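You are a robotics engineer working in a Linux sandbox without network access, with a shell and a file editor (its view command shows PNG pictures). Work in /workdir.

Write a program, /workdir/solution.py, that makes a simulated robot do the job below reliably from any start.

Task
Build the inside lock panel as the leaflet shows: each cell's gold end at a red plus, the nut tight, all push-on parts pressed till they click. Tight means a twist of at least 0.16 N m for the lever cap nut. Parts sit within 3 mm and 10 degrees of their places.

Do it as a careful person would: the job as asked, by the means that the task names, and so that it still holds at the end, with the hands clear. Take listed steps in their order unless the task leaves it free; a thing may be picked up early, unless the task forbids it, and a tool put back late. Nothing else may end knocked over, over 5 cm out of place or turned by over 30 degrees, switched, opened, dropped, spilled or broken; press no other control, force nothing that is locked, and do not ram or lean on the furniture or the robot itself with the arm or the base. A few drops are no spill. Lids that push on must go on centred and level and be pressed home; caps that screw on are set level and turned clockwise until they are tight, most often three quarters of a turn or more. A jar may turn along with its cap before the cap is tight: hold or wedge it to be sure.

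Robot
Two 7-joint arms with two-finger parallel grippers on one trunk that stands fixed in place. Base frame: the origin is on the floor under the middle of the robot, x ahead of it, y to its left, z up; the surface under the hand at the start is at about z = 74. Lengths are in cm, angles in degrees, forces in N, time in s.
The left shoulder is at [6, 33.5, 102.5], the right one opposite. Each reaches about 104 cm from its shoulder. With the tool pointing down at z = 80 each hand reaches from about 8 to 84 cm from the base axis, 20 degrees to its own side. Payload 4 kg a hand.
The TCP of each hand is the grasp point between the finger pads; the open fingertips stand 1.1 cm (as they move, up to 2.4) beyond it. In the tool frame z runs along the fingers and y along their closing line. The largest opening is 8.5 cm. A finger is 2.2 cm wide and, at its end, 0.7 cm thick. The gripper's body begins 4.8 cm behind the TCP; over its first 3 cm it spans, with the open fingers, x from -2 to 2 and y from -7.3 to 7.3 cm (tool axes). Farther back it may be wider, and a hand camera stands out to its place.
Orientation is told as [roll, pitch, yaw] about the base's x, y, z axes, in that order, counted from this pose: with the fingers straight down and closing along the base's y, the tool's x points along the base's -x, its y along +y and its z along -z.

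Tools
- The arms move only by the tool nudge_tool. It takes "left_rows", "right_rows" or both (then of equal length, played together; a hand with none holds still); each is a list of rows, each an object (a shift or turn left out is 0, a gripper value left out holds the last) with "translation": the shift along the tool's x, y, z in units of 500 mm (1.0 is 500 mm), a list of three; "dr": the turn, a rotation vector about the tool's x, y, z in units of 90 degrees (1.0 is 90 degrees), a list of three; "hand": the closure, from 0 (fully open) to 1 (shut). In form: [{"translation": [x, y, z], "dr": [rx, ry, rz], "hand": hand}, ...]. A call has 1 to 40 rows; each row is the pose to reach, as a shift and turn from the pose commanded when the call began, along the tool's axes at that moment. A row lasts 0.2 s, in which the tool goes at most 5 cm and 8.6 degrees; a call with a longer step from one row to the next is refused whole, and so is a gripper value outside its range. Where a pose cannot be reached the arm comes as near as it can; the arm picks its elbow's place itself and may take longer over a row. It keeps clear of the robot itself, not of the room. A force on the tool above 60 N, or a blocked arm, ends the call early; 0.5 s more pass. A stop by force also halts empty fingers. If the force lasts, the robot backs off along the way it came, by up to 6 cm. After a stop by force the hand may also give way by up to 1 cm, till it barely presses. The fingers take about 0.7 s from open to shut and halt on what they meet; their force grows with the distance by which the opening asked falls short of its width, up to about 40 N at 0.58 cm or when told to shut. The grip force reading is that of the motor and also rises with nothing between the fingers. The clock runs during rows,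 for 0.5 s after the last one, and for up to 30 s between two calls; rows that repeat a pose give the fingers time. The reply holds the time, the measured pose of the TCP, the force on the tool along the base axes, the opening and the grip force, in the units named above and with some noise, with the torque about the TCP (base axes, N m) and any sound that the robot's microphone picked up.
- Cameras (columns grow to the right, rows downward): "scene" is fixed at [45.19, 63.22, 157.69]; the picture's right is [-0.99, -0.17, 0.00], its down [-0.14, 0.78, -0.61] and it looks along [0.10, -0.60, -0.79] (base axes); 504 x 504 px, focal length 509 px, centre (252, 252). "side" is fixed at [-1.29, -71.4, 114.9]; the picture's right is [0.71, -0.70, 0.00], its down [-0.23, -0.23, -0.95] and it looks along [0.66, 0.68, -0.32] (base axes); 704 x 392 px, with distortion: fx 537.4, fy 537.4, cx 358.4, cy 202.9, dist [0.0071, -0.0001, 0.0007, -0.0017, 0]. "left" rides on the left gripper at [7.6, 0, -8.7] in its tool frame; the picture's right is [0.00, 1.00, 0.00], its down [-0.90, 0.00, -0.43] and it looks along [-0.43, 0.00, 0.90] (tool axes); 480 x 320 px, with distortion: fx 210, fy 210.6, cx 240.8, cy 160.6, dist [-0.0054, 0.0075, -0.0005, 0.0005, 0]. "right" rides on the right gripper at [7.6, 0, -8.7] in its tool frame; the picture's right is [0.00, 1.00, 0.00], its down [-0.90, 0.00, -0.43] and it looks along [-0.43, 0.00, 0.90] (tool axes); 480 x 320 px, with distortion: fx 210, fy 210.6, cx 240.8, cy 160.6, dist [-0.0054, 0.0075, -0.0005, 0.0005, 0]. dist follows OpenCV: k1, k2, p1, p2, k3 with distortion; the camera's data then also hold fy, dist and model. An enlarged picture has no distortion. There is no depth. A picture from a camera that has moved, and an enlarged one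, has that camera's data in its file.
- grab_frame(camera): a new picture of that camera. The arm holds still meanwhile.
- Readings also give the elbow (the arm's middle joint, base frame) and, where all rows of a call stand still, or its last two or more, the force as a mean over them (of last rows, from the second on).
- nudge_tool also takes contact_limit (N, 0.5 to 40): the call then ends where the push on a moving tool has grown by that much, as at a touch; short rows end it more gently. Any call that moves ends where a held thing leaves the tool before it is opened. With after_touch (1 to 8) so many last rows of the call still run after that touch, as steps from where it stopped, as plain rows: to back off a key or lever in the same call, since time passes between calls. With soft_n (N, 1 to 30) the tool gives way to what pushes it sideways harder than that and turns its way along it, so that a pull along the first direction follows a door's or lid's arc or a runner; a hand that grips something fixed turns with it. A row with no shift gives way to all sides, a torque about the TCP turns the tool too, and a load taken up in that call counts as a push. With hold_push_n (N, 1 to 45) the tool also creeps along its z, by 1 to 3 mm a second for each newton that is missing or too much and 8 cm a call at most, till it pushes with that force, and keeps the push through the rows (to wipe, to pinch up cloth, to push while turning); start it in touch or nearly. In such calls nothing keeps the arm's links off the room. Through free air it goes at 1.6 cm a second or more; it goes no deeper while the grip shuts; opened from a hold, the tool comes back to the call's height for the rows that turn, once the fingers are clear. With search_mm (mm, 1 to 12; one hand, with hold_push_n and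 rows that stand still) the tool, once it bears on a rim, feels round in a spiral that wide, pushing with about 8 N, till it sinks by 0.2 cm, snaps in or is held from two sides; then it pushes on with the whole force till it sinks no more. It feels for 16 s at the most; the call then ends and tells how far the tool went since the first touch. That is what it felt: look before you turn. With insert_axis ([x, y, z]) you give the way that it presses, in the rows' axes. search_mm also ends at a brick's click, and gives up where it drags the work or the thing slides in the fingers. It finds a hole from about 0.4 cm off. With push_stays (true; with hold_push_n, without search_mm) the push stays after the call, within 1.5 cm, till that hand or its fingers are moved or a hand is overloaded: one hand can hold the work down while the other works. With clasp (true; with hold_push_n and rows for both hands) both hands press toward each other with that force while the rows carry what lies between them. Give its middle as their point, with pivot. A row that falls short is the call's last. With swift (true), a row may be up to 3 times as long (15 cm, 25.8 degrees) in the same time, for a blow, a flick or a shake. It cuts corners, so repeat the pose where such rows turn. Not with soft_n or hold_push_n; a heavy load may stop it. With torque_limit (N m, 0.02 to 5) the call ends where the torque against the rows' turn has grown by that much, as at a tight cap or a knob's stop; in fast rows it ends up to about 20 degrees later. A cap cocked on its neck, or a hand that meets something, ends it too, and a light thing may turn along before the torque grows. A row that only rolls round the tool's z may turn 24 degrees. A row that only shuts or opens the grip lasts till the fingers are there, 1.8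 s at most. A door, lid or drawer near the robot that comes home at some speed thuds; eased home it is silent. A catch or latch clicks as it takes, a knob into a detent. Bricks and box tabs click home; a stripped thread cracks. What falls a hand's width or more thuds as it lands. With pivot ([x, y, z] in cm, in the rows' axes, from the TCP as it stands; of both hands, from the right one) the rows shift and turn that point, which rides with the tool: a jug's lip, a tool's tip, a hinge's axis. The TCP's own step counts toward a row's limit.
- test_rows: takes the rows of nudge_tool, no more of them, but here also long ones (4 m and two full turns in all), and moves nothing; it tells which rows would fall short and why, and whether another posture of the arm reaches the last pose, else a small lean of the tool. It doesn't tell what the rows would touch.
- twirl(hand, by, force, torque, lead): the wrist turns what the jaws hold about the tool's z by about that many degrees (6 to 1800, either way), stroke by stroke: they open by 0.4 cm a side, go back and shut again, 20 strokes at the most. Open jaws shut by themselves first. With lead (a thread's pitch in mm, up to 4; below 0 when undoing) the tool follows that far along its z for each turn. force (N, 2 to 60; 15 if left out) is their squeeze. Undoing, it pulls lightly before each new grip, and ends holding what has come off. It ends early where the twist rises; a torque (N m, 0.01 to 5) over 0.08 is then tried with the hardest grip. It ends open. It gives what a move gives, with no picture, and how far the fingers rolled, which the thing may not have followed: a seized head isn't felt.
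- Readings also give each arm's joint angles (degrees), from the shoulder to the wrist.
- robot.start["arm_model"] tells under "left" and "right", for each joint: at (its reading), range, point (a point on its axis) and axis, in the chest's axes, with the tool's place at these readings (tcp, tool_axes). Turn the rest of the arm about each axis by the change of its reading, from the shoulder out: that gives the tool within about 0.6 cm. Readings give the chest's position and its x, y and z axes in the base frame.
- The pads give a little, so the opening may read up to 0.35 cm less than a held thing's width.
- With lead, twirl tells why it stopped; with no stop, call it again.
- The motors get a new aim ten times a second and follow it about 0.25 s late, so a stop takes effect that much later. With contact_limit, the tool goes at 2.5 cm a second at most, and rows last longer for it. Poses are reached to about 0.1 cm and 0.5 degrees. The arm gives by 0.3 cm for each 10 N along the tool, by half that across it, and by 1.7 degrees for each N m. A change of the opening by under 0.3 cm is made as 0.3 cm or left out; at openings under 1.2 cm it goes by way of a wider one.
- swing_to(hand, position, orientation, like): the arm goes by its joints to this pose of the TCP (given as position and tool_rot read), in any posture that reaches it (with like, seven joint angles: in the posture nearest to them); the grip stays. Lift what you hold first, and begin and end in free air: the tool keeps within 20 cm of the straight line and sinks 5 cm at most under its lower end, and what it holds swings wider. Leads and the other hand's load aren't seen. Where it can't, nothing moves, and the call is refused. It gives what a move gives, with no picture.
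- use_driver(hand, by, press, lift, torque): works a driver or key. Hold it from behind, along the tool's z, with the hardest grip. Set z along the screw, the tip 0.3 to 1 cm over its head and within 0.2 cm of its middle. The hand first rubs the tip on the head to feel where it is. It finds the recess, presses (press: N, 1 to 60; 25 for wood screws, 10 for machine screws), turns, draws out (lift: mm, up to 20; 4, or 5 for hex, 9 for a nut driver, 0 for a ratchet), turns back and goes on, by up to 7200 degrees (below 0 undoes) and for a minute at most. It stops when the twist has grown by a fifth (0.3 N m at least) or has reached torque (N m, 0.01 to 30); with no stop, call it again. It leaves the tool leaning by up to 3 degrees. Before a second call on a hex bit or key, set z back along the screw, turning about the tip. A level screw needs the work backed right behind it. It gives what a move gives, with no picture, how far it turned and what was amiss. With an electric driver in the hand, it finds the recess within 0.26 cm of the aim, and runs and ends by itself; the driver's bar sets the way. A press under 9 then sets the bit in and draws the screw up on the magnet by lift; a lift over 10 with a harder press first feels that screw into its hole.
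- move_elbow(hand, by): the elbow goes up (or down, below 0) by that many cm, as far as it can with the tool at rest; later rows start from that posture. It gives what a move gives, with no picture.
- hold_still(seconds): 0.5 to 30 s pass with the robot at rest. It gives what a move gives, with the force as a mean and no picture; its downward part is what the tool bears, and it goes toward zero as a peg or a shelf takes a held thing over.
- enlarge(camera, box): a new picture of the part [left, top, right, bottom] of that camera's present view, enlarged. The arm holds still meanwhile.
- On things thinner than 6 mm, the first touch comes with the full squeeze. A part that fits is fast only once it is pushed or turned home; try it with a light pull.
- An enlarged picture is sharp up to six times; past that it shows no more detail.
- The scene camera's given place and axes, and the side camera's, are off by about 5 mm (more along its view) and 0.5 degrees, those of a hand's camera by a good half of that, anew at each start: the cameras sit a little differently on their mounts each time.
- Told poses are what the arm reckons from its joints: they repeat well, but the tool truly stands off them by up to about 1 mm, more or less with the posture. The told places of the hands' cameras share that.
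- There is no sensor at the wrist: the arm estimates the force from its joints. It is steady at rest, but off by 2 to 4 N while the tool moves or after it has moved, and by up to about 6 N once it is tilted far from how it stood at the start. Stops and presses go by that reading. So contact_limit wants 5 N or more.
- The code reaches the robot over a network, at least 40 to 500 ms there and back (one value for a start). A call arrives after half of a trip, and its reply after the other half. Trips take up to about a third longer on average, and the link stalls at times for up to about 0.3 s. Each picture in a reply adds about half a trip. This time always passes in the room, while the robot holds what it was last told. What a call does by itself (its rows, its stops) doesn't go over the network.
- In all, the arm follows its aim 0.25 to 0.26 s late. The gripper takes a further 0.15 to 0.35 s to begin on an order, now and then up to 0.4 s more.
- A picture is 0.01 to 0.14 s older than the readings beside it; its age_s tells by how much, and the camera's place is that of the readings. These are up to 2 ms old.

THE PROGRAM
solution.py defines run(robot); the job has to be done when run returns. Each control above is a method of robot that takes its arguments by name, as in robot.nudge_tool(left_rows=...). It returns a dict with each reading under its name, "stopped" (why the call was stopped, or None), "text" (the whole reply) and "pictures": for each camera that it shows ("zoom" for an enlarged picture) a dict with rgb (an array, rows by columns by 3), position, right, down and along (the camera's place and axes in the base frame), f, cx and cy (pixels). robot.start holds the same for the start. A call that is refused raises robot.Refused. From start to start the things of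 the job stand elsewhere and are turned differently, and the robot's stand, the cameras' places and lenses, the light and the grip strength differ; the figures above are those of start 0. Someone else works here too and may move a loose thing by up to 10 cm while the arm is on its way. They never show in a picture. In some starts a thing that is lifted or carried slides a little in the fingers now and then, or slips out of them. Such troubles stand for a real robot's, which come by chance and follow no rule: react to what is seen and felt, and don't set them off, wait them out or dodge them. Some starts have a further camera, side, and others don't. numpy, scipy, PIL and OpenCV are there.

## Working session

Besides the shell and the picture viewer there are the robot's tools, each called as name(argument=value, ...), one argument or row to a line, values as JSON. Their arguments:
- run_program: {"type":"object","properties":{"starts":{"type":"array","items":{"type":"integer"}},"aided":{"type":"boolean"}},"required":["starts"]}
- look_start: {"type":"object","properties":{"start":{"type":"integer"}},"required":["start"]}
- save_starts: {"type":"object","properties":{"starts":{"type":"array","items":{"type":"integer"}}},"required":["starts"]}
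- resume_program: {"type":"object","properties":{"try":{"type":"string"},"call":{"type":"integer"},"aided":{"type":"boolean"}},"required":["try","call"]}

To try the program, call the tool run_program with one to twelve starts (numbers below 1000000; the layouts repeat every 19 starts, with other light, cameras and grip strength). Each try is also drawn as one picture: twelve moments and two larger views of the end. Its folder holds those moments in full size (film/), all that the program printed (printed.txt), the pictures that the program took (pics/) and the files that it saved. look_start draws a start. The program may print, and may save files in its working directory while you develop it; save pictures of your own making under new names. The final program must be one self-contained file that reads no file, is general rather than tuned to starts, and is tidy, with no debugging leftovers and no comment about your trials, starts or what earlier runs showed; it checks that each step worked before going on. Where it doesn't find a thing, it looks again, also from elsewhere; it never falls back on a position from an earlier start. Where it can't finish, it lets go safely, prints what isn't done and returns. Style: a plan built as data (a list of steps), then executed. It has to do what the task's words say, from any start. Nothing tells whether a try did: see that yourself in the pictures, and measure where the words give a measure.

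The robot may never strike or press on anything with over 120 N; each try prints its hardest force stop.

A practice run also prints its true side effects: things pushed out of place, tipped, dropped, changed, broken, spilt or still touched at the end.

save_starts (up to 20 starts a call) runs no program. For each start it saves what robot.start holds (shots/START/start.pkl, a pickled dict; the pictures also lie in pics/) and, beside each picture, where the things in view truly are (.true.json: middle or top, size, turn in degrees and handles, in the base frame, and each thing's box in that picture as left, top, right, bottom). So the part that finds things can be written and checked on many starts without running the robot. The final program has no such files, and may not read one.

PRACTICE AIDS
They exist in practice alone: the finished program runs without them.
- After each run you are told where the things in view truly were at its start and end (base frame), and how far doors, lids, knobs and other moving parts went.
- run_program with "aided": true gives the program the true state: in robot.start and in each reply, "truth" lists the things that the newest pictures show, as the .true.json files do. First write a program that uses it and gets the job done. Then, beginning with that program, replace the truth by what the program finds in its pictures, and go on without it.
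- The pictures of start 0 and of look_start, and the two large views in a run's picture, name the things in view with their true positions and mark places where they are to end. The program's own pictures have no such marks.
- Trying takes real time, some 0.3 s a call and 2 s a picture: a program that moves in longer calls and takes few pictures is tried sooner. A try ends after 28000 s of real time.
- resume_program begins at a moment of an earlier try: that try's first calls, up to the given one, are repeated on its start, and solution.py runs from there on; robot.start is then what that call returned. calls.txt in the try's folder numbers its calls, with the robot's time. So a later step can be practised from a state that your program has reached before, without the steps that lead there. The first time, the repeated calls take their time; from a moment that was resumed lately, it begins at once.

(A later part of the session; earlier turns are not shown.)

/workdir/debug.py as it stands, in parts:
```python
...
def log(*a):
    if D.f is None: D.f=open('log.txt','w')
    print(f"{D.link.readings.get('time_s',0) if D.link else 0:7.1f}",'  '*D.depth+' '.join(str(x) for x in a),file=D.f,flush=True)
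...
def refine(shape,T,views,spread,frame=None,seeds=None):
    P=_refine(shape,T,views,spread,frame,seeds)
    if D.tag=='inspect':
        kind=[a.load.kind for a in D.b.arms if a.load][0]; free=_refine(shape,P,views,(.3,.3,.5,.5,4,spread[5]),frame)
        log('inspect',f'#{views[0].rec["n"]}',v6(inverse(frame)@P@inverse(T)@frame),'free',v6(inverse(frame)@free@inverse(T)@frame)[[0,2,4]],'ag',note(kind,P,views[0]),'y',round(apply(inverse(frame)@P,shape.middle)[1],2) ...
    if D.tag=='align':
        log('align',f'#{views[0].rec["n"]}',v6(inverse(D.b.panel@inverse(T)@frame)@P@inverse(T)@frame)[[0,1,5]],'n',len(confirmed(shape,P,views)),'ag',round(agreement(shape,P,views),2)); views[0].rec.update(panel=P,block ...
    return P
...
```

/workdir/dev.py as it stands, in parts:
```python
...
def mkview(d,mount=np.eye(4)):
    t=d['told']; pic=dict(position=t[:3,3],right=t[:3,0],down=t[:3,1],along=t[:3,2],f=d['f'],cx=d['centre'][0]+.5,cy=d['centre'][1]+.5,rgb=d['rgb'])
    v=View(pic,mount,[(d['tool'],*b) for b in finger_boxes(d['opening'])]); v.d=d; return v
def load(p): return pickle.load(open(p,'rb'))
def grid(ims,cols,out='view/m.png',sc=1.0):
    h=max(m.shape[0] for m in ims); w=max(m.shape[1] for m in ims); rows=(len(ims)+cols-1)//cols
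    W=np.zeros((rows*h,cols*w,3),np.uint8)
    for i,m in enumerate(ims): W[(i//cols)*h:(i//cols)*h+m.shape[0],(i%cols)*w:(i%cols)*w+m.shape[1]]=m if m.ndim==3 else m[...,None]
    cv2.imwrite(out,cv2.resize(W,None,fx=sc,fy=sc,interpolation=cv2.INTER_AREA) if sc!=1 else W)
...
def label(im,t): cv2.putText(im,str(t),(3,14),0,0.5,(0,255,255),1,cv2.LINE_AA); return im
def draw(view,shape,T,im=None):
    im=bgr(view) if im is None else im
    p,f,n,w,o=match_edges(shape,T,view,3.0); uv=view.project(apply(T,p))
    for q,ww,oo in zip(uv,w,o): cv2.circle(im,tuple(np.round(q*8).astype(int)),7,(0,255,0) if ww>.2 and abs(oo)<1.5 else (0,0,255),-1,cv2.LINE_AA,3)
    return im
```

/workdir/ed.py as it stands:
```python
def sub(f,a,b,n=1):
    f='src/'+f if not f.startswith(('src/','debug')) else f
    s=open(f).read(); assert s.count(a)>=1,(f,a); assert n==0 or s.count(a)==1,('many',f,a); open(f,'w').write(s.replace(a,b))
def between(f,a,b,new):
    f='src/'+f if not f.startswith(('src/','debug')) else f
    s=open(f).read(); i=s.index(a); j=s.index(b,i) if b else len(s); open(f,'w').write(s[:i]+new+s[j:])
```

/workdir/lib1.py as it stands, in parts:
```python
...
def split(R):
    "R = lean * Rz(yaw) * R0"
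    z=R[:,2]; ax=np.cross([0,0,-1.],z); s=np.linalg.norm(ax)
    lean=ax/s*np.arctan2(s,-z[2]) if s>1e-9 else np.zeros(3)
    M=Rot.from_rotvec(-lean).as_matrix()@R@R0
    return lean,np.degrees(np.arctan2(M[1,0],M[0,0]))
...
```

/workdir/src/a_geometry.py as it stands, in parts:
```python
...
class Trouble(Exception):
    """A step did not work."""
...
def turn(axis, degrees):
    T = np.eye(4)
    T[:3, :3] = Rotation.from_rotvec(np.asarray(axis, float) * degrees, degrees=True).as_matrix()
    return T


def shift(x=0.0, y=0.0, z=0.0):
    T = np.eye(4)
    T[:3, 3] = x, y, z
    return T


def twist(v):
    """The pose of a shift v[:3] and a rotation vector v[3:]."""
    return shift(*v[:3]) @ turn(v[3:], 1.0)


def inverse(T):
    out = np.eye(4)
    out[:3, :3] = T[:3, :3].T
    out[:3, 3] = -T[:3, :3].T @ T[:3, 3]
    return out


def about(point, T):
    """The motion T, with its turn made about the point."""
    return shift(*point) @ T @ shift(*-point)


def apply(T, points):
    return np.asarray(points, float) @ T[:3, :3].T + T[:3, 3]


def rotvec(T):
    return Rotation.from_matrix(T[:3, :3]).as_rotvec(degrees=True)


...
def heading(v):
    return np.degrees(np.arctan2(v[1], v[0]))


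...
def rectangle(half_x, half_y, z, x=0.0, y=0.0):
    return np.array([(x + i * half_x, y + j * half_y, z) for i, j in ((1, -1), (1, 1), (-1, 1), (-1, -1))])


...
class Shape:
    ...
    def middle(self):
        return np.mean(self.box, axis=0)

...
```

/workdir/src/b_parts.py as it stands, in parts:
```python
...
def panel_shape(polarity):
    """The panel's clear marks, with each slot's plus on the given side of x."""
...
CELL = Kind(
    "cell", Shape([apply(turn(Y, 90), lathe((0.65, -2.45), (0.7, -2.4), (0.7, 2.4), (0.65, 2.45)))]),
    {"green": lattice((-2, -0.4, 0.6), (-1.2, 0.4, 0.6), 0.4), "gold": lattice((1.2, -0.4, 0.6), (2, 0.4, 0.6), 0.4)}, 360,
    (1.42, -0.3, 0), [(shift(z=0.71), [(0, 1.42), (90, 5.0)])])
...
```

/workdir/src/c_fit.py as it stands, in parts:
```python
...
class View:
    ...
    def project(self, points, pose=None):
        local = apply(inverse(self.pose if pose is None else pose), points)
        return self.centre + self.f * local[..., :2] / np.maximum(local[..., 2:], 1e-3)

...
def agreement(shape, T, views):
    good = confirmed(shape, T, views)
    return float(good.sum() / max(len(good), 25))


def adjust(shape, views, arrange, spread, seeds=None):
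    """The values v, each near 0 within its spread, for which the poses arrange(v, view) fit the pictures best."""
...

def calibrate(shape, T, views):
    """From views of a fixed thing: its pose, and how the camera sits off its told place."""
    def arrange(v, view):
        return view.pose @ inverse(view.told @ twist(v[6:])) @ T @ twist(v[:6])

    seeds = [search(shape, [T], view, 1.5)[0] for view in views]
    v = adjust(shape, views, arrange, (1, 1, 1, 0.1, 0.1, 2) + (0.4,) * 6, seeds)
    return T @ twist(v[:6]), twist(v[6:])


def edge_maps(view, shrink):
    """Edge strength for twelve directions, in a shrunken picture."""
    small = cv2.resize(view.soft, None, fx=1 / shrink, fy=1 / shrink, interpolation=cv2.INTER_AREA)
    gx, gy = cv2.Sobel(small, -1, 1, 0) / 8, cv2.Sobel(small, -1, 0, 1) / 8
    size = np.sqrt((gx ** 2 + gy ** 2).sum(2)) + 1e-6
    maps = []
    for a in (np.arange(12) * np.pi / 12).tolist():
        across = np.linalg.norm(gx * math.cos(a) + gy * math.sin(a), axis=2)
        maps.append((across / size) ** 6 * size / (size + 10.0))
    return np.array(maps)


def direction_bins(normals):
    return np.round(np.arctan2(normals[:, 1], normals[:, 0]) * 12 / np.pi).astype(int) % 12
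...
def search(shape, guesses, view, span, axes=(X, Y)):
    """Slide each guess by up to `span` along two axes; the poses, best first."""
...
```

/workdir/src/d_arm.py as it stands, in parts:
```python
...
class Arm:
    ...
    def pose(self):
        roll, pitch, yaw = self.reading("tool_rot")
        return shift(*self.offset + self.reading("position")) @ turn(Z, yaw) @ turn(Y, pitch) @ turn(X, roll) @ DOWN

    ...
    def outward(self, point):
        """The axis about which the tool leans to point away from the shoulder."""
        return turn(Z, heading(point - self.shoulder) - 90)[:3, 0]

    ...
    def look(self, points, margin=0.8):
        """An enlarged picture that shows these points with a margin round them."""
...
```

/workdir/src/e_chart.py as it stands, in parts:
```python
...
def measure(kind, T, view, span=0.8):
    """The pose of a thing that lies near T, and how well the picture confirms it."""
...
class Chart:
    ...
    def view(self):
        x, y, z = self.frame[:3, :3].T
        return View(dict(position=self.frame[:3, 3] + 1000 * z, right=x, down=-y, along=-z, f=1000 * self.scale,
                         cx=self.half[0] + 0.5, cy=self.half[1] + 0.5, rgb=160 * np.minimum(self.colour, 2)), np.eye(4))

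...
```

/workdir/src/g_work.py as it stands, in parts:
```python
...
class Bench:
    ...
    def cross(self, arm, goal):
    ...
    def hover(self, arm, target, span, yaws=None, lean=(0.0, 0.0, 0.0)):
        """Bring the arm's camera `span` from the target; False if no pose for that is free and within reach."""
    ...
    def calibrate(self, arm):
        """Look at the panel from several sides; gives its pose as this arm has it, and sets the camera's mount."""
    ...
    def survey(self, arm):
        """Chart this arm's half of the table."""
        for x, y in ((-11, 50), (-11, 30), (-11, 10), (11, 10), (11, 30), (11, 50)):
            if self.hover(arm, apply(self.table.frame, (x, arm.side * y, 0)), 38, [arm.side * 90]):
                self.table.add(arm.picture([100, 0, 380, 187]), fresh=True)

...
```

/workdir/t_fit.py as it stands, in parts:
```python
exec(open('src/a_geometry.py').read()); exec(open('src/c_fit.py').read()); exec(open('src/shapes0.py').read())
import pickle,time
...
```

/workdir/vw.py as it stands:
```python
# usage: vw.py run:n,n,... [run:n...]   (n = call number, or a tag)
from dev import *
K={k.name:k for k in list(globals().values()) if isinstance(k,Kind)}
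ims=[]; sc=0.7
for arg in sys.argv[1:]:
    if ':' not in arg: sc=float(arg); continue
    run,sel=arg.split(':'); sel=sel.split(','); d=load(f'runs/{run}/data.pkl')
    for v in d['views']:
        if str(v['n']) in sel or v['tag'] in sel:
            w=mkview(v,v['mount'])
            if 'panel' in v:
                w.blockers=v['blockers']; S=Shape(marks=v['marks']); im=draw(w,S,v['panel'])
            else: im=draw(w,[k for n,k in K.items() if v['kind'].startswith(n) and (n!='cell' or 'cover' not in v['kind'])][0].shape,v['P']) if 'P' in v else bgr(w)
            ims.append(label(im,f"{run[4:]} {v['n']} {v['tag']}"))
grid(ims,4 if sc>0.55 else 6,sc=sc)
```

View /workdir/view/m.png

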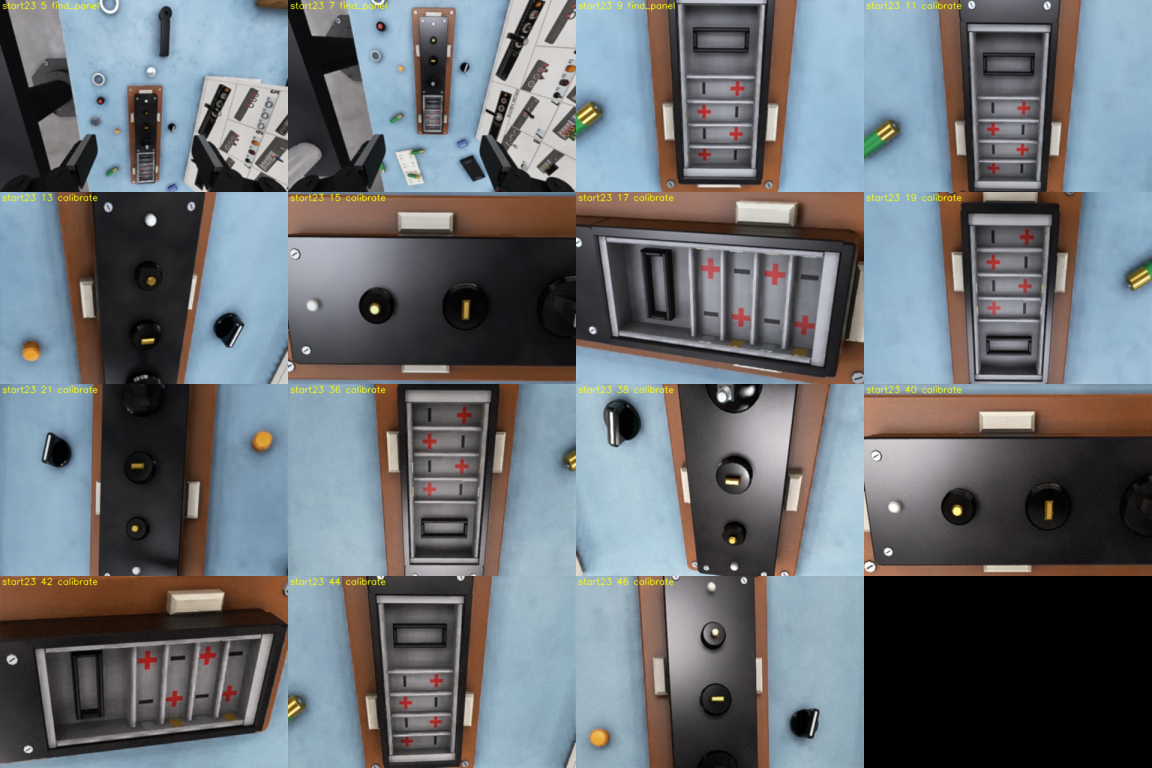

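```bash
cd /workdir; cat > cal1.py <<'E'
exec(open('dev.py').read()); np.set_printoptions(precision=2,suppress=True,linewidth=200)
def v6(T): return np.r_[T[:3,3],rotvec(T)]
d=load('runs/030_start23/data.pkl'); shape=panel_shape(d['polarity'])
views=[mkview(v) for v in d['views'] if v['tag']=='calibrate' and v['arm']=='right']; T0=shift(54,-5.5,74); ims=[]
for v in views:
    S=search(shape,[T0],v,1.5)[0]; print(v.d['n'],(S-T0)[:3,3]); ims.append(label(draw(v,shape,S),v.d['n']))
while len(views)>=3:
    panel,mount=calibrate(shape,T0,views); sh=[agreement(shape,v.pose@inverse(v.told@mount)@panel,[v]) for v in views]
    print(v6(panel),v6(mount),np.round(sh,2))
    if min(sh)>.25: break
    views.pop(int(np.argmin(sh)))
grid(ims,3,sc=0.8)
E
./py cal1.py
```

```text
11 [-0.1  0.1  0. ]
13 [ 0.01 -0.15  0.  ]
15 [-0.48  0.28  0.  ]
17 [0.59 1.26 0.  ]
19 [1.2  0.26 0.  ]
21 [-0.22  0.74  0.  ]
[54.41 -5.36 74.49  0.01 -0.01  1.33] [ 0.53  0.21 -0.87 -0.09  0.44 -0.32] [0.69 0.25 0.08 0.23 0.41 0.02]
[54.31 -5.46 75.03  0.01 -0.    1.78] [ 0.56  0.42 -1.3  -0.28  0.26 -0.28] [0.52 0.22 0.18 0.23 0.25]
[54.66 -5.36 74.52 -0.01 -0.    0.17] [ 0.63  0.26 -0.78  0.03  0.28 -0.17] [0.83 0.9  0.29 0.22]
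[54.92 -5.25 74.21  0.04 -0.01  0.04] [ 0.81 -0.03 -0.72 -0.11  0.39 -0.15] [0.94 0.75 0.41]
```

View /workdir/view/m.png

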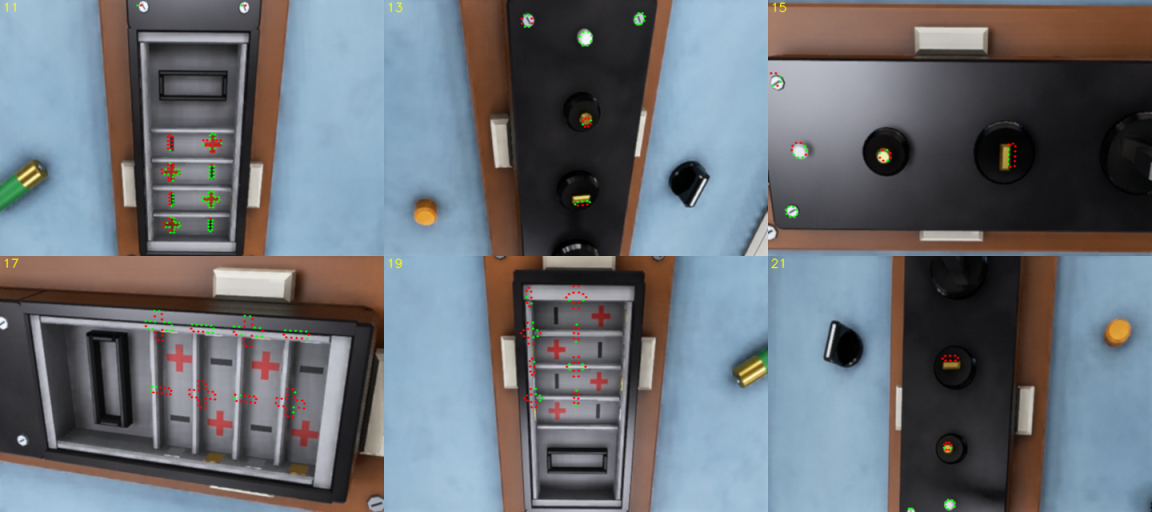

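```bash
cd /workdir; cat > /tmp/e.py <<'E'
from ed import *
between('c_fit.py','def calibrate(','def edge_maps(','''def calibrate(shape, T, views):
    """From views of a fixed thing: its pose, how the camera sits off its told place, and how well each view confirms that.

    A single view may mislead, so every three views make a proposal, and the one that most views confirm is refined.
    """
    def arrange(v, view):
        return view.pose @ inverse(view.told @ twist(v[6:])) @ T @ twist(v[:6])

    def fit(seeded):
        some, seeds = zip(*seeded)
        return adjust(shape, some, arrange, (1, 1, 1, 0.1, 0.1, 2) + (0.4,) * 6, seeds)

    def shares(v):
        return [agreement(shape, arrange(v, view), [view]) for view in views]

    guesses = [shift(z=z) @ turn(Z, 0) @ about(T[:3, 3], turn(Z, yaw)) @ T for z in (-0.8, 0, 0.8) for yaw in (-2, 0, 2)]
    seeded = [(view, search(shape, guesses, view, 1.5)[0]) for view in views]
    v = max(map(fit, itertools.combinations(seeded, 3)), key=lambda v: sum(shares(v)))
    v = fit((view, arrange(v, view)) for view in views)
    return T @ twist(v[:6]), twist(v[6:]), shares(v)


''')
sub('c_fit.py','shift(z=z) @ turn(Z, 0) @ about','shift(z=z) @ about')
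E
./py /tmp/e.py; cat > cal2.py <<'E'
exec(open('dev.py').read()); np.set_printoptions(precision=2,suppress=True,linewidth=200)
def v6(T): return np.r_[T[:3,3],rotvec(T)]
if not os.path.exists('calv.pkl'):
    out=[]
    for run in sorted(glob.glob('runs/01[89]_*')+glob.glob('runs/02[5789]_*')+glob.glob('runs/030_*')):
        d=load(run+'/data.pkl')
        for arm in('right','left'):
            vs=[dict(v,truth=None) for v in d['views'] if v['tag']=='calibrate' and v['arm']==arm]
            if vs: out.append((run[5:],arm,d['polarity'],np.round(d['panel'][:3,3]/(1,5,1)-(0.4,0,0))*(1,5,1),vs))
    pickle.dump(out,open('calv.pkl','wb'))
rng=np.random.default_rng(int(sys.argv[1])); A=load('calv.pkl'); mins=[]; errs=[]; t0=time.process_time()
for run,arm,pol,p,vs in A[int(sys.argv[1])%2::2]+[a for a in A if 'start23' in a[0]]:
    p=np.array([round((p[0]+1)/5)*5-1,p[1],74.]); shape=panel_shape(pol); E=twist(rng.normal(size=6)*(.15,.15,.3,.2,.2,.2))
    views=[mkview(dict(v,told=v['told']@E)) for v in vs]; T0=shift(*p+(*rng.normal(size=2)*.4,0))@turn(Z,rng.choice([0,0,1.58,-1.58]))
    panel,mount,sh=calibrate(shape,T0,views); err=panel[:3,3]-p; mins.append(np.sort(sh)[:2]); errs.append(err)
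    if abs(err).max()>.25 or min(sh)<.45 or len(vs)<6 or 'start23' in run: print(run,arm,err,v6(E@mount),np.round(sh,2))
print(len(mins),np.percentile(mins,[0,10,50],axis=0).T,np.std(errs,0),(time.process_time()-t0)/len(mins))
E
./py cal2.py 0 > /tmp/o0; ./py cal2.py 1 > /tmp/o1; cat /tmp/o0 /tmp/o1
```

```text
025_start18 right [ 0.02 -0.1   0.03] [-0.22  0.4  -0.1  -0.13  0.03 -0.12] [0.98 0.85 0.96 1.   1.   0.3 ]
030_start23 right [-0.1   0.03 -0.08] [-0.1  -0.23 -0.83  0.15  0.14 -0.36] [0.98 0.88 1.   0.97 1.   0.88]
030_start23 right [-0.1   0.03 -0.08] [-0.09 -0.16 -0.82  0.3   0.12 -0.42] [0.98 0.9  1.   0.98 1.   0.84]
030_start23 left [ 0.03 -0.13  0.06] [-0.17  0.16 -0.17  0.11  0.17 -0.05] [1.   0.95 0.96 0.97 0.99 1.  ]
45 [[0.3  0.8  0.89]
 [0.85 0.89 0.94]] [0.07 0.08 0.05] 1.4514291830444443
030_start23 left [ 0.03 -0.13  0.07] [-0.19  0.08 -0.2  -0.08  0.23 -0.1 ] [1.   0.95 0.96 0.96 0.98 1.  ]
030_start23 right [-0.11  0.03 -0.08] [-0.12 -0.16 -0.82  0.31  0.21 -0.45] [0.98 0.9  1.   0.98 1.   0.88]
030_start23 left [ 0.03 -0.13  0.06] [-0.14  0.16 -0.17  0.11  0.11 -0.07] [1.   0.92 0.96 0.96 0.99 1.  ]
45 [[0.51 0.88 0.94]
 [0.75 0.92 0.96]] [0.08 0.09 0.05] 1.5016708664888891
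```

```bash
cd /workdir; cat > /tmp/e.py <<'E'
from ed import *
between('g_work.py','    def calibrate(self, arm):','    def survey(','''    def calibrate(self, arm):
        """Look at the panel from several sides; gives its pose as this arm has it, and sets the camera's mount."""
        for y in (9, 7.5, 10.5):
            views = []
            for end, yaw, lean in ((-1, 90, 0), (1, 90, 22), (1, 180, 0), (-1, 180, -22), (-1, 270, 0), (1, 270, 22)):
                target = apply(self.panel, (0, end * y, 3))
                yaws = [arm.side * (yaw + k) for k in (0, -15, 15)]
                if self.hover(arm, target, 24, yaws, np.cross(Z, arm.outward(target)) * lean * arm.side):
                    views.append(arm.look(apply(self.panel, rectangle(4, 7, 3, y=end * y)), 0.2))
            if len(views) >= 4:
                panel, mount, shares = calibrate(panel_shape(self.polarity), self.panel, views)
                if sorted(shares)[1] > 0.55:
                    arm.mount = mount
                    return panel
        raise Trouble(f"the {arm.name} camera did not see the panel well enough")

''')
E
./py /tmp/e.py
for s in 19 21 24 26 28; do echo "== $s"; grep -n -B4 -A9 -E "^ *[0-9.]+   (pick|insert|set_down) TROUBLE" runs/030_start$s/log.txt | grep -E "recogn|triang|route|TROUBLE|picked|stopped|confirm|inspect" | grep -v -E "^[0-9]+.  *[0-9.]+     (confirm|inspect) TROUBLE" | sed -E 's/ cpu.*//; s/ +/ /g; s/^[0-9]+.//' | cut -c1-140; done
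```

```text
== 19
 537.8 confirm #305 [0.01 0.01 0. ] 0.99
 544.0 confirm #310 [-0.8 0.82 0. ] 0.0
 544.0 pick TROUBLE the cell is not where it was seen
 552.9 recognise cell #316 [-14. -19.96 0.71 -0.01 0.01 69.83] 0.99
 555.1 triangulate [-13.99 -19.97 0.71 -0.01 0.01 70.01] 0.99
 555.1 route right w 1.42 fits True tilt 0 cost 2.34 to [-0. -9.21 2.58 0. 0. 0. ] last True
 563.7 confirm #321 [-0.04 0.02 0. ] 0.95
== 21
 458.8 confirm #268 [ 0.02 -0. 0. ] 1.0
 464.8 confirm #273 [-0.13 -0.88 0. ] 0.0
 464.8 pick TROUBLE the cell is not where it was seen
 473.8 recognise cell #279 [-16.11 -55.06 0.7 0.01 -0.01 105.62] 0.97
 475.9 triangulate [-16.11 -55.06 0.7 0.01 -0.01 105.65] 0.93
 475.9 route right w 5.0 fits False tilt 0 cost 2.09 to [-13.62 -4.25 0.71 0.01 -0.01 30.01] last False
 483.8 confirm #284 [-0. 0.02 0. ] 1.0
== 24
 333.8 inspect #163 [-0.01 0.05 0.01 -0. 0.91 0.12] free [-0.03 0.03 0.71] ag 0.78 y 0.05
 333.8 picked w 1.4
 335.8 #164 nudge r {} tip [ -2.61 -47.94 7.57] F [0.2, 1.0, -2.5] w 0.0 ['stopped in row 3 (right hand): the held thing left the tool; the 
 335.8 insert TROUBLE the right hand was stopped on its way: stopped in row 3 (right hand): the held thing left the tool; the commanded pose
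 345.7 recognise cell #171 [ -2.88 -48.54 0.69 0.02 -0.02 95.65] 0.89
 348.1 triangulate [ -2.88 -48.53 0.69 0.02 -0.02 95.72] 0.89
 348.1 route right w 1.42 fits True tilt 0 cost 3.37 to [ -0. -14.64 2.58 0. 0. 180. ] last True
 352.2 confirm #176 [ 0.02 -0.01 0. ] 0.96
== 26
 1010.3 confirm #604 [ 0.04 -0. 0. ] 0.82
 1015.4 confirm #608 [-0.13 -0.85 0. ] 0.0
 1015.4 pick TROUBLE the turn piece is not where it was seen
 1025.0 recognise turn piece #614 [ 3.91 38.77 0.06 0.08 0. 3.26] 0.97
 1025.0 recognise turn piece on its side #614 [ 4.5 39. 1.55 -61.29 -124.82 69.08] 0.36
 1025.0 recognise turn piece on its end #614 [ 4.12 38. 1.42 -69.32 -69.15 -69.42] 0.53
 1027.7 triangulate [ 3.9 38.78 0.06 0.08 0. 3.52] 0.79
 1027.7 triangulate [ 3.79 38.03 1.42 -64.74 -71.98 -64.84] 0.29
 1027.7 route left w 2.8 fits False tilt 0 cost 1.08 to [-13.88 -4.25 -0. 0.08 0.03 -30.01] last False
== 28
 357.6 inspect #162 [-0.01 0.12 -0.01 -0.01 0.21 -0.18] free [ 0.01 -0.04 0.63] ag 0.79 y 0.12
 357.6 picked w 1.39
 359.4 #163 nudge r {} tip [-10.99 -10.31 7.55] F [1.0, 0.0, 0.1] w 0.0 ['stopped in row 3 (right hand): the held thing left the tool; the c
 359.4 insert TROUBLE the right hand was stopped on its way: stopped in row 3 (right hand): the held thing left the tool; the commanded pose
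 368.9 recognise cell #170 [ -10.95 -10.36 0.71 0.01 0.02 -149.83] 0.94
 371.3 triangulate [ -10.95 -10.35 0.71 0.01 0.02 -150.01] 0.94
 371.3 route left w 1.42 fits True tilt 0 cost 3.78 to [ 0. -14.64 2.58 0. 0. 180. ] last True
 390.7 confirm #176 [ 0.04 -0.01 0. ] 1.0
 484.9 confirm #225 [ 0.01 -0.05 0. ] 0.93
 491.0 #229 nudge l {'contact_limit': 7} tip [-10.23 -19.47 2.15] F [-0.7, -0.6, 1.3] w 2.49 ['stopped in row 6 (left hand)']
 491.0 confirm #230 [-0.02 0.02 0. ] 0.84
 491.0 pick TROUBLE the fingers did not get round the cell
 512.8 recognise cell #237 [-10.24 -19.37 0.71 0.01 -0. 5.81] 0.94
 515.1 triangulate [-10.24 -19.38 0.71 0.01 -0. 5.78] 0.91
 515.1 route left w 5.0 fits False tilt 15 cost 4.08 to [-13.5 -4.37 0.71 0.01 -0.01 59.98] last False
 530.5 confirm #243 [-0.02 0.01 0. ] 0.92
 1049.8 confirm #545 [-0.01 -0.05 0. ] 0.93
 1053.2 #547 nudge l {} tip [11.34 29.35 3.12] F [-1.4, -0.2, -1.4] w 0.0 ['stopped in row 4 (left hand): the held thing left the tool; the 
 1053.2 pick TROUBLE the small trim ring has slipped from the fingers
 1062.6 recognise small trim ring #554 [11.25 29.35 0.01 0.01 -0. -0.02] 1.0
 1064.7 triangulate [11.25 29.35 0.01 0.01 -0. -0.02] 0.64
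 1064.7 route left w 3.0 fits True tilt 0 cost 0.52 to [ 0. 11.6 3.5 0. 0. 0. ] last True
 1068.9 confirm #559 [-0.03 -0. 0. ] 0.98
```

```bash
cd /workdir; cat > st.py <<'E'
import re,sys,glob,numpy as np,collections
np.set_printoptions(precision=2,suppress=True,linewidth=200)
S=collections.defaultdict(lambda:collections.defaultdict(list))
for f in sorted(sum((glob.glob(f'runs/{r}_*/log.txt') for r in sys.argv[1:]),[])):
    L=open(f).read().split('\n'); cur=collections.defaultdict(list); mode=''
    for l in L:
        w=l.split()
        if len(w)<2: continue
        if w[1] in('PICK','INSERT','PRESS','SCREW','HOLDS_FAST','RECOVER','FIND','SET_DOWN'): mode=w[1]; cur['n'+mode].append(1)
        if w[1]=='confirm' and '#' in l: cur['confirm'].append(float(w[-1]))
        if w[1]=='inspect' and ' ag ' in l: cur['inspect'].append(float(w[w.index('ag')+1]))
        if w[1]=='align' and ' ag ' in l: cur['align'].append(float(w[-1]))
        if 'search_mm' in l: cur['search'].append(1)
        m=re.search(r"tip \[(.*?)\] F \[(.*?)\]",l)
        if m and mode=='PRESS': cur['F'].append(float(m[2].split(',')[2]))
        if m and 'hold_push_n' in l and mode in('INSERT',): cur['z'].append(float(m[1].split()[2]))
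        if 'twirl' in l: cur['twirl'].append(1)
        if w[1]=='DONE':
            k=' '.join(w[2:])
            for q in('confirm','inspect','align'): S[k][q].append(min(cur[q]))
            for q in('nPICK','search','nHOLDS_FAST','twirl'): S[k][q].append(len(cur[q]))
            if cur['F']: S[k]['F'].append(max(cur['F']))
            cur=collections.defaultdict(list)
for k,s in S.items():
    print(f'{k:17s}',' '.join(f"{q} {np.sort(s[q])[:3]}" for q in('confirm','inspect','align')),'picks',np.bincount(s['nPICK']),'search',sum(s['search']),'pull',sum(s['nHOLDS_FAST']),'F',s['F'] and np.percentile(s['F'],[0,50,100]).round())
E
./py st.py 030; grep -h -A3 "twirl" runs/030_start19/log.txt | cut -c1-330 | head; grep -c twirl runs/030_*/log.txt | cut -d: -f2 | xargs; grep -h " cpu [0-9.]*$" runs/030_*/log.txt | grep -v route | awk '{print $3}' | xargs
```

```text
radio module      confirm [0.79 0.79 0.8 ] inspect [0.68 0.71 0.73] align [0.97 0.98 0.98] picks [0 0 4 5] search 0 pull 0 F [18. 19. 30.]
cell              confirm [0.   0.   0.81] inspect [0.69 0.71 0.72] align [0.72 0.76 0.76] picks [ 0 21 12  3] search 0 pull 0 F [28. 30. 31.]
cell bay cover    confirm [0.87 0.89 0.91] inspect [0.89 0.9  0.91] align [0.93 0.93 0.93] picks [0 9] search 0 pull 0 F [19. 24. 26.]
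large trim ring   confirm [0.66 0.67 0.67] inspect [0.74 0.87 0.89] align [0.69 1.   1.  ] picks [0 9] search 0 pull 0 F []
medium trim ring  confirm [0.75 0.77 0.82] inspect [0.64 0.88 0.9 ] align [0.53 0.72 0.72] picks [0 8 1] search 1 pull 0 F []
small trim ring   confirm [0.71 0.78 0.78] inspect [0.93 0.93 0.95] align [0.54 0.55 0.57] picks [0 7 2] search 0 pull 0 F []
lamp lens         confirm [0.83 0.87 0.87] inspect [0.74 0.8  0.81] align [0.7  0.75 0.77] picks [0 6 3] search 0 pull 0 F [18. 19. 21.]
privacy button    confirm [0.38 0.68 0.69] inspect [0.43 0.67 0.72] align [0.63 0.67 0.69] picks [0 8 1] search 1 pull 0 F [18. 21. 27.]
turn piece        confirm [0.   0.59 0.61] inspect [0.76 0.81 0.82] align [0.59 0.61 0.64] picks [0 6 2 1] search 0 pull 0 F [18. 22. 38.]
paddle lever      confirm [0.64 0.75 0.76] inspect [0.66 0.7  0.73] align [0.6  0.68 0.69] picks [0 9] search 8 pull 0 F []
lever cap nut     confirm [0.64 0.65 0.7 ] inspect [0.78 0.79 0.8 ] align [0.45 0.48 0.65] picks [0 7 2] search 3 pull 12 F []
 1312.4     #732 twirl l {'by': 900, 'force': 20, 'lead': 1.0, 'torque': 0.3} tip [0.   1.08 7.18] F [0.8, -0.3, 0.7] w 3.8 ['fingers rolled: 780.0', 'strokes: 5']
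 1313.6     #733 nudge l {'contact_limit': 8} tip [0.08 1.13 7.39] F [1.1, -0.3, 0.2] w 3.8 
 1386.2     #734 twirl l {'by': 900, 'force': 20, 'lead': 1.0, 'torque': 0.3} tip [-0.03  1.24  7.23] F [1.1, -0.6, 0.5] w 3.84 ['fingers rolled: 900.0', 'strokes: 6']
 1387.5     #735 nudge l {'contact_limit': 8} tip [0.07 1.09 7.37] F [0.6, 0.4, 1.4] w 3.84 
 1440.5     #736 twirl l {'by': 900, 'force': 20, 'lead': 1.0, 'torque': 0.3} tip [-0.05  1.24  7.26] F [1.6, -0.3, 0.5] w 3.84 ['fingers rolled: 424.0', 'strokes: 5', 'stopped: the twist at the wrist rose to the torque asked for']
 1441.9     #737 nudge l {'contact_limit': 8} tip [0.03 1.08 7.32] F [-0.2, -1.6, 1.0] w 3.84 
 1453.8     #738 twirl l {'by': 900, 'force': 20, 'lead': 1.0, 'torque': 0.3} tip [0.02 1.08 7.34] F [0.5, -0.1, 1.1] w 3.84 ['fingers rolled: 2.0', 'strokes: 2', 'stopped: the twist at the wrist rose to the torque asked for']
 1463.9     #744 nudge l {'contact_limit': 6} tip [0.05 1.14 8.06] F [1.0, 1.5, 6.6] w 0.0 
 1465.7 DONE lever cap nut
 1472.2 cpu 42.71098389
4 4 4 4 0 4 4 4 4 4
42.71098389 37.745964789 48.621340356 43.824849465 73.98562411 54.706061806 37.981459734 50.440390183 54.447712151 48.00883201
```

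```bash
cd /workdir; for s in 19 20 22 25; do echo == $s; awk '/DONE turn piece/,/DONE paddle/' runs/030_start$s/log.txt | awk '/INSERT/,0' | grep -v -E "INSERT|DONE" | sed -E 's/ +/ /g; s/nudge //; s/contact_limit/cl/; s/hold_push_n/hp/' | cut -c1-200; done; grep -H -E "confirm.* 0.3[0-9]$|inspect.*ag 0.4" runs/030_*/log.txt | grep -v start23 | cut -c1-150
```

```text
== 19
 1184.8 inspect #688 [ 0.17 -0.05 -0.01 -0.02 -0.44 -0.02] free [ 0.18 -0.03 -0.42] ag 0.92 y -0.1
 1184.8 align #689 [ 0.07 -0.09 -0.18] n 232 ag 0.83
 1187.5 #690 l {'cl': 8} tip [-0.27 0.97 8.97] F [-0.1, -1.0, -0.1] w 3.2 
 1197.6 #694 l {'cl': 6} tip [-0.19 1.06 4.83] F [-0.2, -0.3, 1.6] w 3.2 
 1199.5 #695 l {'hp': 8} tip [-0.18 1.06 4.83] F [-1.8, 1.0, 7.5] w 3.2 
== 20
 986.6 inspect #610 [ 0.08 0.1 0. -0. -0.1 -0.04] free [ 0.06 0.03 -0.02] ag 0.87 y 0.06
 986.6 align #611 [ 0.02 -0.01 -0. ] n 161 ag 0.6
 989.0 #612 l {'cl': 8} tip [0.08 1.21 9.01] F [-1.6, -0.2, 0.1] w 3.2 
 995.9 #616 l {'cl': 6} tip [0.1 1.18 7.3 ] F [-2.3, 1.0, 1.4] w 3.2 ['stopped in row 15 (left hand)']
 1001.5 #617 l {'hp': 10, 'search_mm': 3} tip [0.01 1.21 5. ] F [-1.3, 0.4, 1.5] w 3.2 ['the left tool went since the first touch: [-0.13, 0.04, -2.29]', 'stopped in row 6 (left hand): it sank and bea
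 1003.3 #618 l {'hp': 8} tip [0.02 1.21 4.99] F [-2.7, 1.7, 7.1] w 3.2 
== 22
 1092.9 #673 l {'cl': 12} tip [-0.11 1.27 11.53] F [-0.1, 0.3, -1.5] w 3.2 
 1092.9 inspect #674 [ 0.02 -0.19 -0.01 -0.02 -0.78 -0.08] free [ 0.03 -0.04 -0.81] ag 0.8 y -0.14
 1092.9 align #675 [ 0.1 -0.12 -0.02] n 235 ag 0.83
 1095.1 #676 l {'cl': 8} tip [0.05 1.03 8.91] F [0.0, 1.0, -2.7] w 3.2 
 1102.0 #680 l {'cl': 6} tip [-0.02 0.97 6.89] F [-2.7, 3.1, -2.4] w 3.2 ['stopped in row 16 (left hand)']
 1110.8 #681 l {'hp': 10, 'search_mm': 3} tip [-0.29 1.22 4.83] F [-0.4, 1.1, -3.0] w 3.2 ['the left tool went since the first touch: [-0.27, 0.23, -0.02]', 'stopped in row 6 (left hand): it sank and 
 1112.6 #682 l {'hp': 8} tip [-0.27 1.19 4.81] F [-3.7, 2.6, 7.6] w 3.2 
== 25
 1059.7 inspect #640 [ 0.04 0.01 -0.01 0.01 -0.46 -0.04] free [ 0.05 -0.02 -0.52] ag 0.74 y 0.07
 1059.7 align #641 [ 0.21 -0.12 0.15] n 258 ag 0.71
 1062.1 #642 l {'cl': 8} tip [0.11 1.11 8.99] F [0.6, -1.6, -1.9] w 3.2 
 1069.5 #646 l {'cl': 6} tip [0.13 1.13 7.03] F [-0.2, -0.6, -1.1] w 3.2 ['stopped in row 18 (left hand)']
 1072.8 #647 l {'hp': 10, 'search_mm': 3} tip [0.13 1.15 4.89] F [-0.2, -0.2, -2.4] w 3.2 ['the left tool went since the first touch: [-0.01, 0.05, -2.12]', 'stopped in row 6 (left hand): it sank and 
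 1074.7 #648 l {'hp': 8} tip [0.15 1.14 4.88] F [-3.2, 1.8, 7.4] w 3.2 
runs/030_start21/log.txt:  866.0       confirm #526 [0.23 0.15 0.  ] 0.38
runs/030_start21/log.txt:  869.5       inspect #529 [ 0.01 -0.06  0.02  0.15  0.77 -0.  ] free [-0.3   0.43  1.18] ag 0.44 y -0.06
runs/030_start21/log.txt:  875.5       inspect #533 [-0.35  0.29 -0.02  0.05 -0.3   0.  ] free [-0.29 -0.1  -0.74] ag 0.43 y 0.23
```

```bash
cd /workdir; awk '/DONE lamp/,/DONE privacy/' runs/030_start21/log.txt | sed -E 's/ +/ /g; s/nudge //; s/contact_limit/cl/; s/hold_push_n/hp/' | cut -c1-170 | head -24; ./py vw.py 030_start21:521,522,526,529,533,534 0.75
```

```text
 843.1 DONE lamp lens
 843.1 RECOVER #511
 843.1 FIND privacy button #511
 847.3 recognise privacy button #514 [11.71 -2.2 0. 0.01 -0. 0.01] 0.76
 849.2 triangulate [ 11.71 -2.03 0.71 0.01 0.02 -179.99] 0.63
 849.2 route right w 2.3 fits True tilt 0 cost 0.52 to [ 0. 11.6 4.3 0. 0. 0. ] last True cpu 0.2
 849.2 PICK #516
 852.4 #517 r {} tip [ 11.85 -14.81 12.5 ] F [2.0, 0.5, 0.0] w 3.4 
 860.1 #520 r {'cl': 12} tip [11.68 -2.06 8.07] F [1.7, 3.4, 1.4] w 3.4 
 860.1 confirm #521 [0.21 0.04 0. ] 0.64
 866.0 #525 r {'cl': 7} tip [11.89 -2.03 1.17] F [1.1, 0.2, 0.1] w 3.4 
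 866.0 confirm #526 [0.23 0.15 0. ] 0.38
 868.0 #527 r {} tip [11.9 -2.02 1.12] F [1.4, 0.1, 0.4] w 2.24 
 869.5 inspect #529 [ 0.01 -0.06 0.02 0.15 0.77 -0. ] free [-0.3 0.43 1.18] ag 0.44 y -0.06
 869.5 picked w 2.24
 869.5 INSERT #529
 875.5 #532 r {'cl': 12} tip [ 0.09 11.3 8.48] F [2.0, 2.7, 0.3] w 2.24 
 875.5 inspect #533 [-0.35 0.29 -0.02 0.05 -0.3 0. ] free [-0.29 -0.1 -0.74] ag 0.43 y 0.23
 875.5 align #534 [ 0.1 -0.07 0.04] n 75 ag 0.77
 878.1 #535 r {'cl': 8} tip [-0.12 11.58 5.95] F [1.2, -0.1, 3.2] w 2.24 
 882.9 #539 r {'cl': 6} tip [-0.11 11.6 5.95] F [1.4, 1.0, 1.5] w 2.24 ['stopped in row 4 (right hand)']
 886.6 #540 r {'hp': 10, 'search_mm': 3} tip [ 0.01 11.84 5.45] F [1.9, 1.7, 0.9] w 2.24 ['the right tool went since the first touch: [0.08, 0.14, -0.49]', 'heard: snap',
 888.4 #541 r {'hp': 12} tip [ 0.02 11.84 5.45] F [-1.8, -1.1, 12.3] w 2.24 
 890.3 PRESS #542
```

View /workdir/view/m.png

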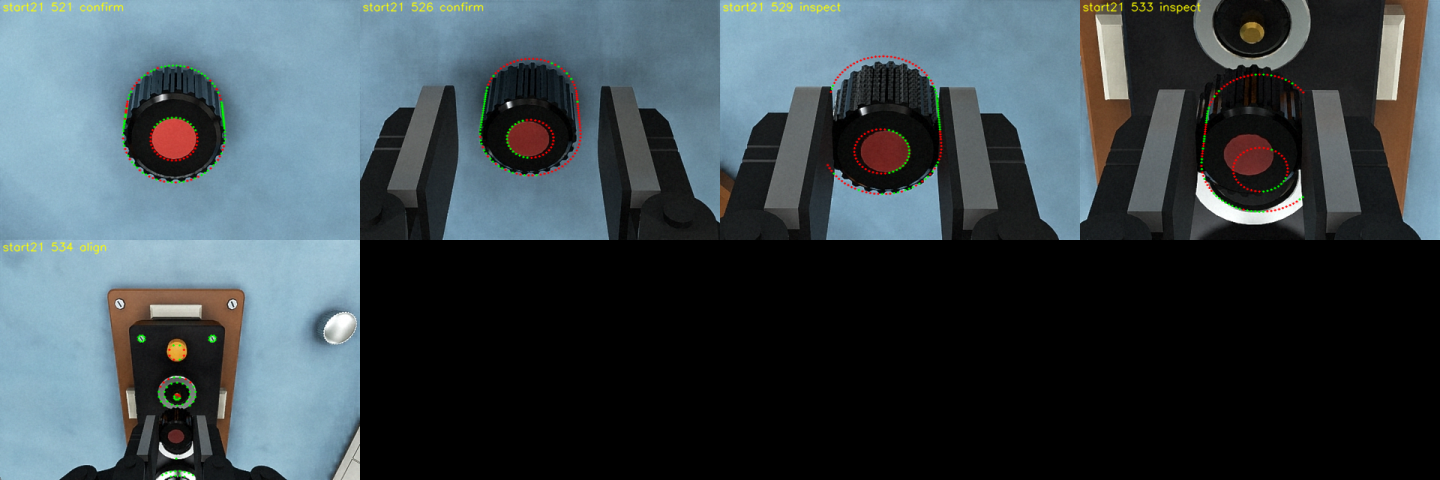

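```bash
cd /workdir; cat > tri2.py <<'E'
exec(open('dev.py').read()); np.set_printoptions(precision=2,suppress=True,linewidth=200)
K={k.name:k for k in list(globals().values()) if isinstance(k,Kind)}; K['battery cell']=CELL; n=0; low=[]
for run in sorted(glob.glob('runs/019_*')+glob.glob('runs/025_*')+glob.glob('runs/030_*')):
    if run.endswith('030_start23'): continue
    d=load(run+'/data.pkl'); vs=[v for v in d['views'] if v['tag']=='examine' and v.get('truth')]
    for a,b in zip(vs,vs[1:]):
        if b['n']-a['n']>2 or 'P' not in a: continue
        A,B=mkview(a,a['mount']),mkview(b,b['mount']); views=[A,B]
        t=min([t for t in a['truth'] if t['name'] in K] or [None],key=lambda t:t and np.linalg.norm(A.project(np.array(t['centre']))-(240,160)))
        if not t or K[t['name']].name!=a['kind']: continue
        kind=K[t['name']]; T=a['P']; middle=apply(T,kind.shape.middle)
        if np.linalg.norm(middle[:2]-t['centre'][:2])>2: continue
        fits=[[measure(kind,about(middle,turn(Z,yaw))@T,view) for view in views] for yaw in(0,180)]
        seeds,shares=zip(*max(fits,key=lambda fit:sum(s for _,s in fit))); spin=4 if kind.period else 0
        level=refine(kind.shape,seeds[0],views,(.3,.3,0,0,0,spin),seeds=seeds)
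        frame=shift(*middle)@turn(Z,heading(seeds[0][:3,0]))
        free=refine(kind.shape,seeds[0],views,(.5,.5,.6,0,8*(kind is CELL),spin),frame,seeds)
        dz=apply(free,kind.shape.middle)[2]-middle[2]; tz=t['centre'][2]-74-(middle[2]-d['panel'][2,3]); n+=1
        if dz>.17 or (kind is CELL and tz>.15): print(run[5:],a['n'],kind.name[-8:],f"dz {dz:.2f} true {tz:.2f} free {agreement(kind.shape,free,views):.2f} level {agreement(kind.shape,level,views):.2f} first {agreement(kind.shape,seeds[0],views):.2f} ex {np.linalg.norm(apply(level,kind.shape.middle)[:2]-t['centre'][:2]):.2f}",np.round(shares,2))
print(n)
E
./py tri2.py
```

```text
019_start10 160 cell dz 0.55 true 0.59 free 0.97 level 0.63 first 0.61 ex 0.16 [0.83 0.96]
019_start5 203 cell dz 0.37 true 0.29 free 0.97 level 0.69 first 0.71 ex 0.09 [0.92 0.82]
019_start5 241 cell dz -0.13 true 0.59 free 0.77 level 0.64 first 0.68 ex 0.07 [0.86 0.73]
019_start5 314 cell dz 0.57 true 0.59 free 0.98 level 0.60 first 0.68 ex 0.18 [0.9  0.86]
019_start5 631  cap nut dz 0.21 true -0.61 free 0.73 level 0.61 first 0.50 ex 0.13 [0.72 0.5 ]
019_start6 119 cell dz 0.61 true 0.59 free 0.89 level 0.52 first 0.59 ex 0.19 [0.82 0.87]
019_start6 176 cell dz 0.57 true 0.59 free 0.96 level 0.53 first 0.53 ex 0.03 [0.74 0.64]
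019_start7 250 cell dz 0.35 true 0.29 free 0.94 level 0.52 first 0.64 ex 0.10 [0.91 0.96]
019_start7 307 cell dz 0.43 true 0.39 free 0.92 level 0.64 first 0.68 ex 0.16 [0.94 0.84]
019_start8 161 cell dz 0.28 true 0.29 free 0.95 level 0.52 first 0.71 ex 0.14 [0.92 0.91]
025_start11 607  cap nut dz 0.18 true -0.61 free 0.67 level 0.58 first 0.43 ex 0.10 [0.6  0.54]
025_start12 252 cell dz 0.52 true 0.59 free 0.87 level 0.77 first 0.61 ex 0.14 [0.82 0.89]
025_start13 156 cell dz 0.69 true 0.59 free 0.75 level 0.50 first 0.58 ex 0.31 [0.81 0.77]
025_start13 833  cap nut dz 0.54 true -0.61 free 0.66 level 0.45 first 0.53 ex 0.17 [0.75 0.64]
025_start14 119 cell dz 0.71 true 0.59 free 0.76 level 0.47 first 0.54 ex 0.16 [0.76 0.84]
025_start14 254 cell dz 0.66 true 0.59 free 0.88 level 0.55 first 0.61 ex 0.19 [0.89 0.85]
025_start15 250 cell dz 0.33 true 0.39 free 0.97 level 0.72 first 0.72 ex 0.12 [0.91 0.86]
025_start16 236 cell dz 0.33 true 0.29 free 0.96 level 0.72 first 0.70 ex 0.16 [0.91 0.91]
025_start17 60 o module dz 0.18 true 0.00 free 0.81 level 0.65 first 0.60 ex 0.08 [0.83 0.98]
025_start17 254 cell dz 0.31 true 0.39 free 0.95 level 0.78 first 0.78 ex 0.04 [0.94 0.94]
025_start18 158 cell dz 0.68 true 0.59 free 0.82 level 0.47 first 0.59 ex 0.22 [0.8  0.89]
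025_start6 120 cell dz 0.52 true 0.59 free 0.95 level 0.74 first 0.66 ex 0.15 [0.86 0.85]
025_start6 177 cell dz 0.55 true 0.59 free 0.97 level 0.64 first 0.64 ex 0.02 [0.86 0.82]
025_start9 712  cap nut dz 0.23 true -0.61 free 0.76 level 0.46 first 0.60 ex 0.09 [0.79 0.55]
030_start20 266 cell dz 0.35 true 0.39 free 0.97 level 0.73 first 0.70 ex 0.13 [0.88 0.81]
030_start20 551 rn piece dz 0.24 true -0.05 free 0.82 level 0.51 first 0.58 ex 0.11 [0.96 0.87]
030_start20 594 le lever dz 0.19 true 0.00 free 0.79 level 0.68 first 0.70 ex 0.05 [0.87 0.7 ]
030_start21 126 cell dz 0.54 true 0.59 free 0.92 level 0.36 first 0.62 ex 0.13 [0.87 0.79]
030_start21 514 y button dz 0.71 true -0.01 free 0.63 level 0.60 first 0.57 ex 0.07 [0.76 0.82]
030_start21 633 le lever dz 0.25 true 0.00 free 0.61 level 0.65 first 0.70 ex 0.04 [0.87 0.72]
030_start21 662  cap nut dz 0.24 true -0.61 free 0.75 level 0.57 first 0.52 ex 0.09 [0.7  0.54]
030_start24 218 cell dz 0.27 true 0.29 free 0.92 level 0.76 first 0.76 ex 0.07 [0.99 0.85]
030_start24 336 cell dz 0.49 true 0.59 free 0.95 level 0.41 first 0.65 ex 0.04 [0.94 0.91]
030_start25 121 cell dz 0.56 true 0.59 free 0.95 level 0.58 first 0.61 ex 0.26 [0.87 0.83]
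030_start25 191 cell dz 0.58 true 0.59 free 0.96 level 0.62 first 0.64 ex 0.24 [0.87 0.75]
030_start26 270 cell dz 0.27 true 0.29 free 0.97 level 0.68 first 0.68 ex 0.08 [0.86 0.8 ]
030_start26 339 cell dz 0.36 true 0.39 free 0.87 level 0.69 first 0.72 ex 0.22 [0.96 0.85]
030_start27 218 cell dz 0.38 true 0.29 free 0.97 level 0.66 first 0.65 ex 0.02 [0.94 0.84]
030_start27 566 y button dz 0.62 true -0.01 free 0.63 level 0.59 first 0.64 ex 0.11 [0.69 0.32]
393
```

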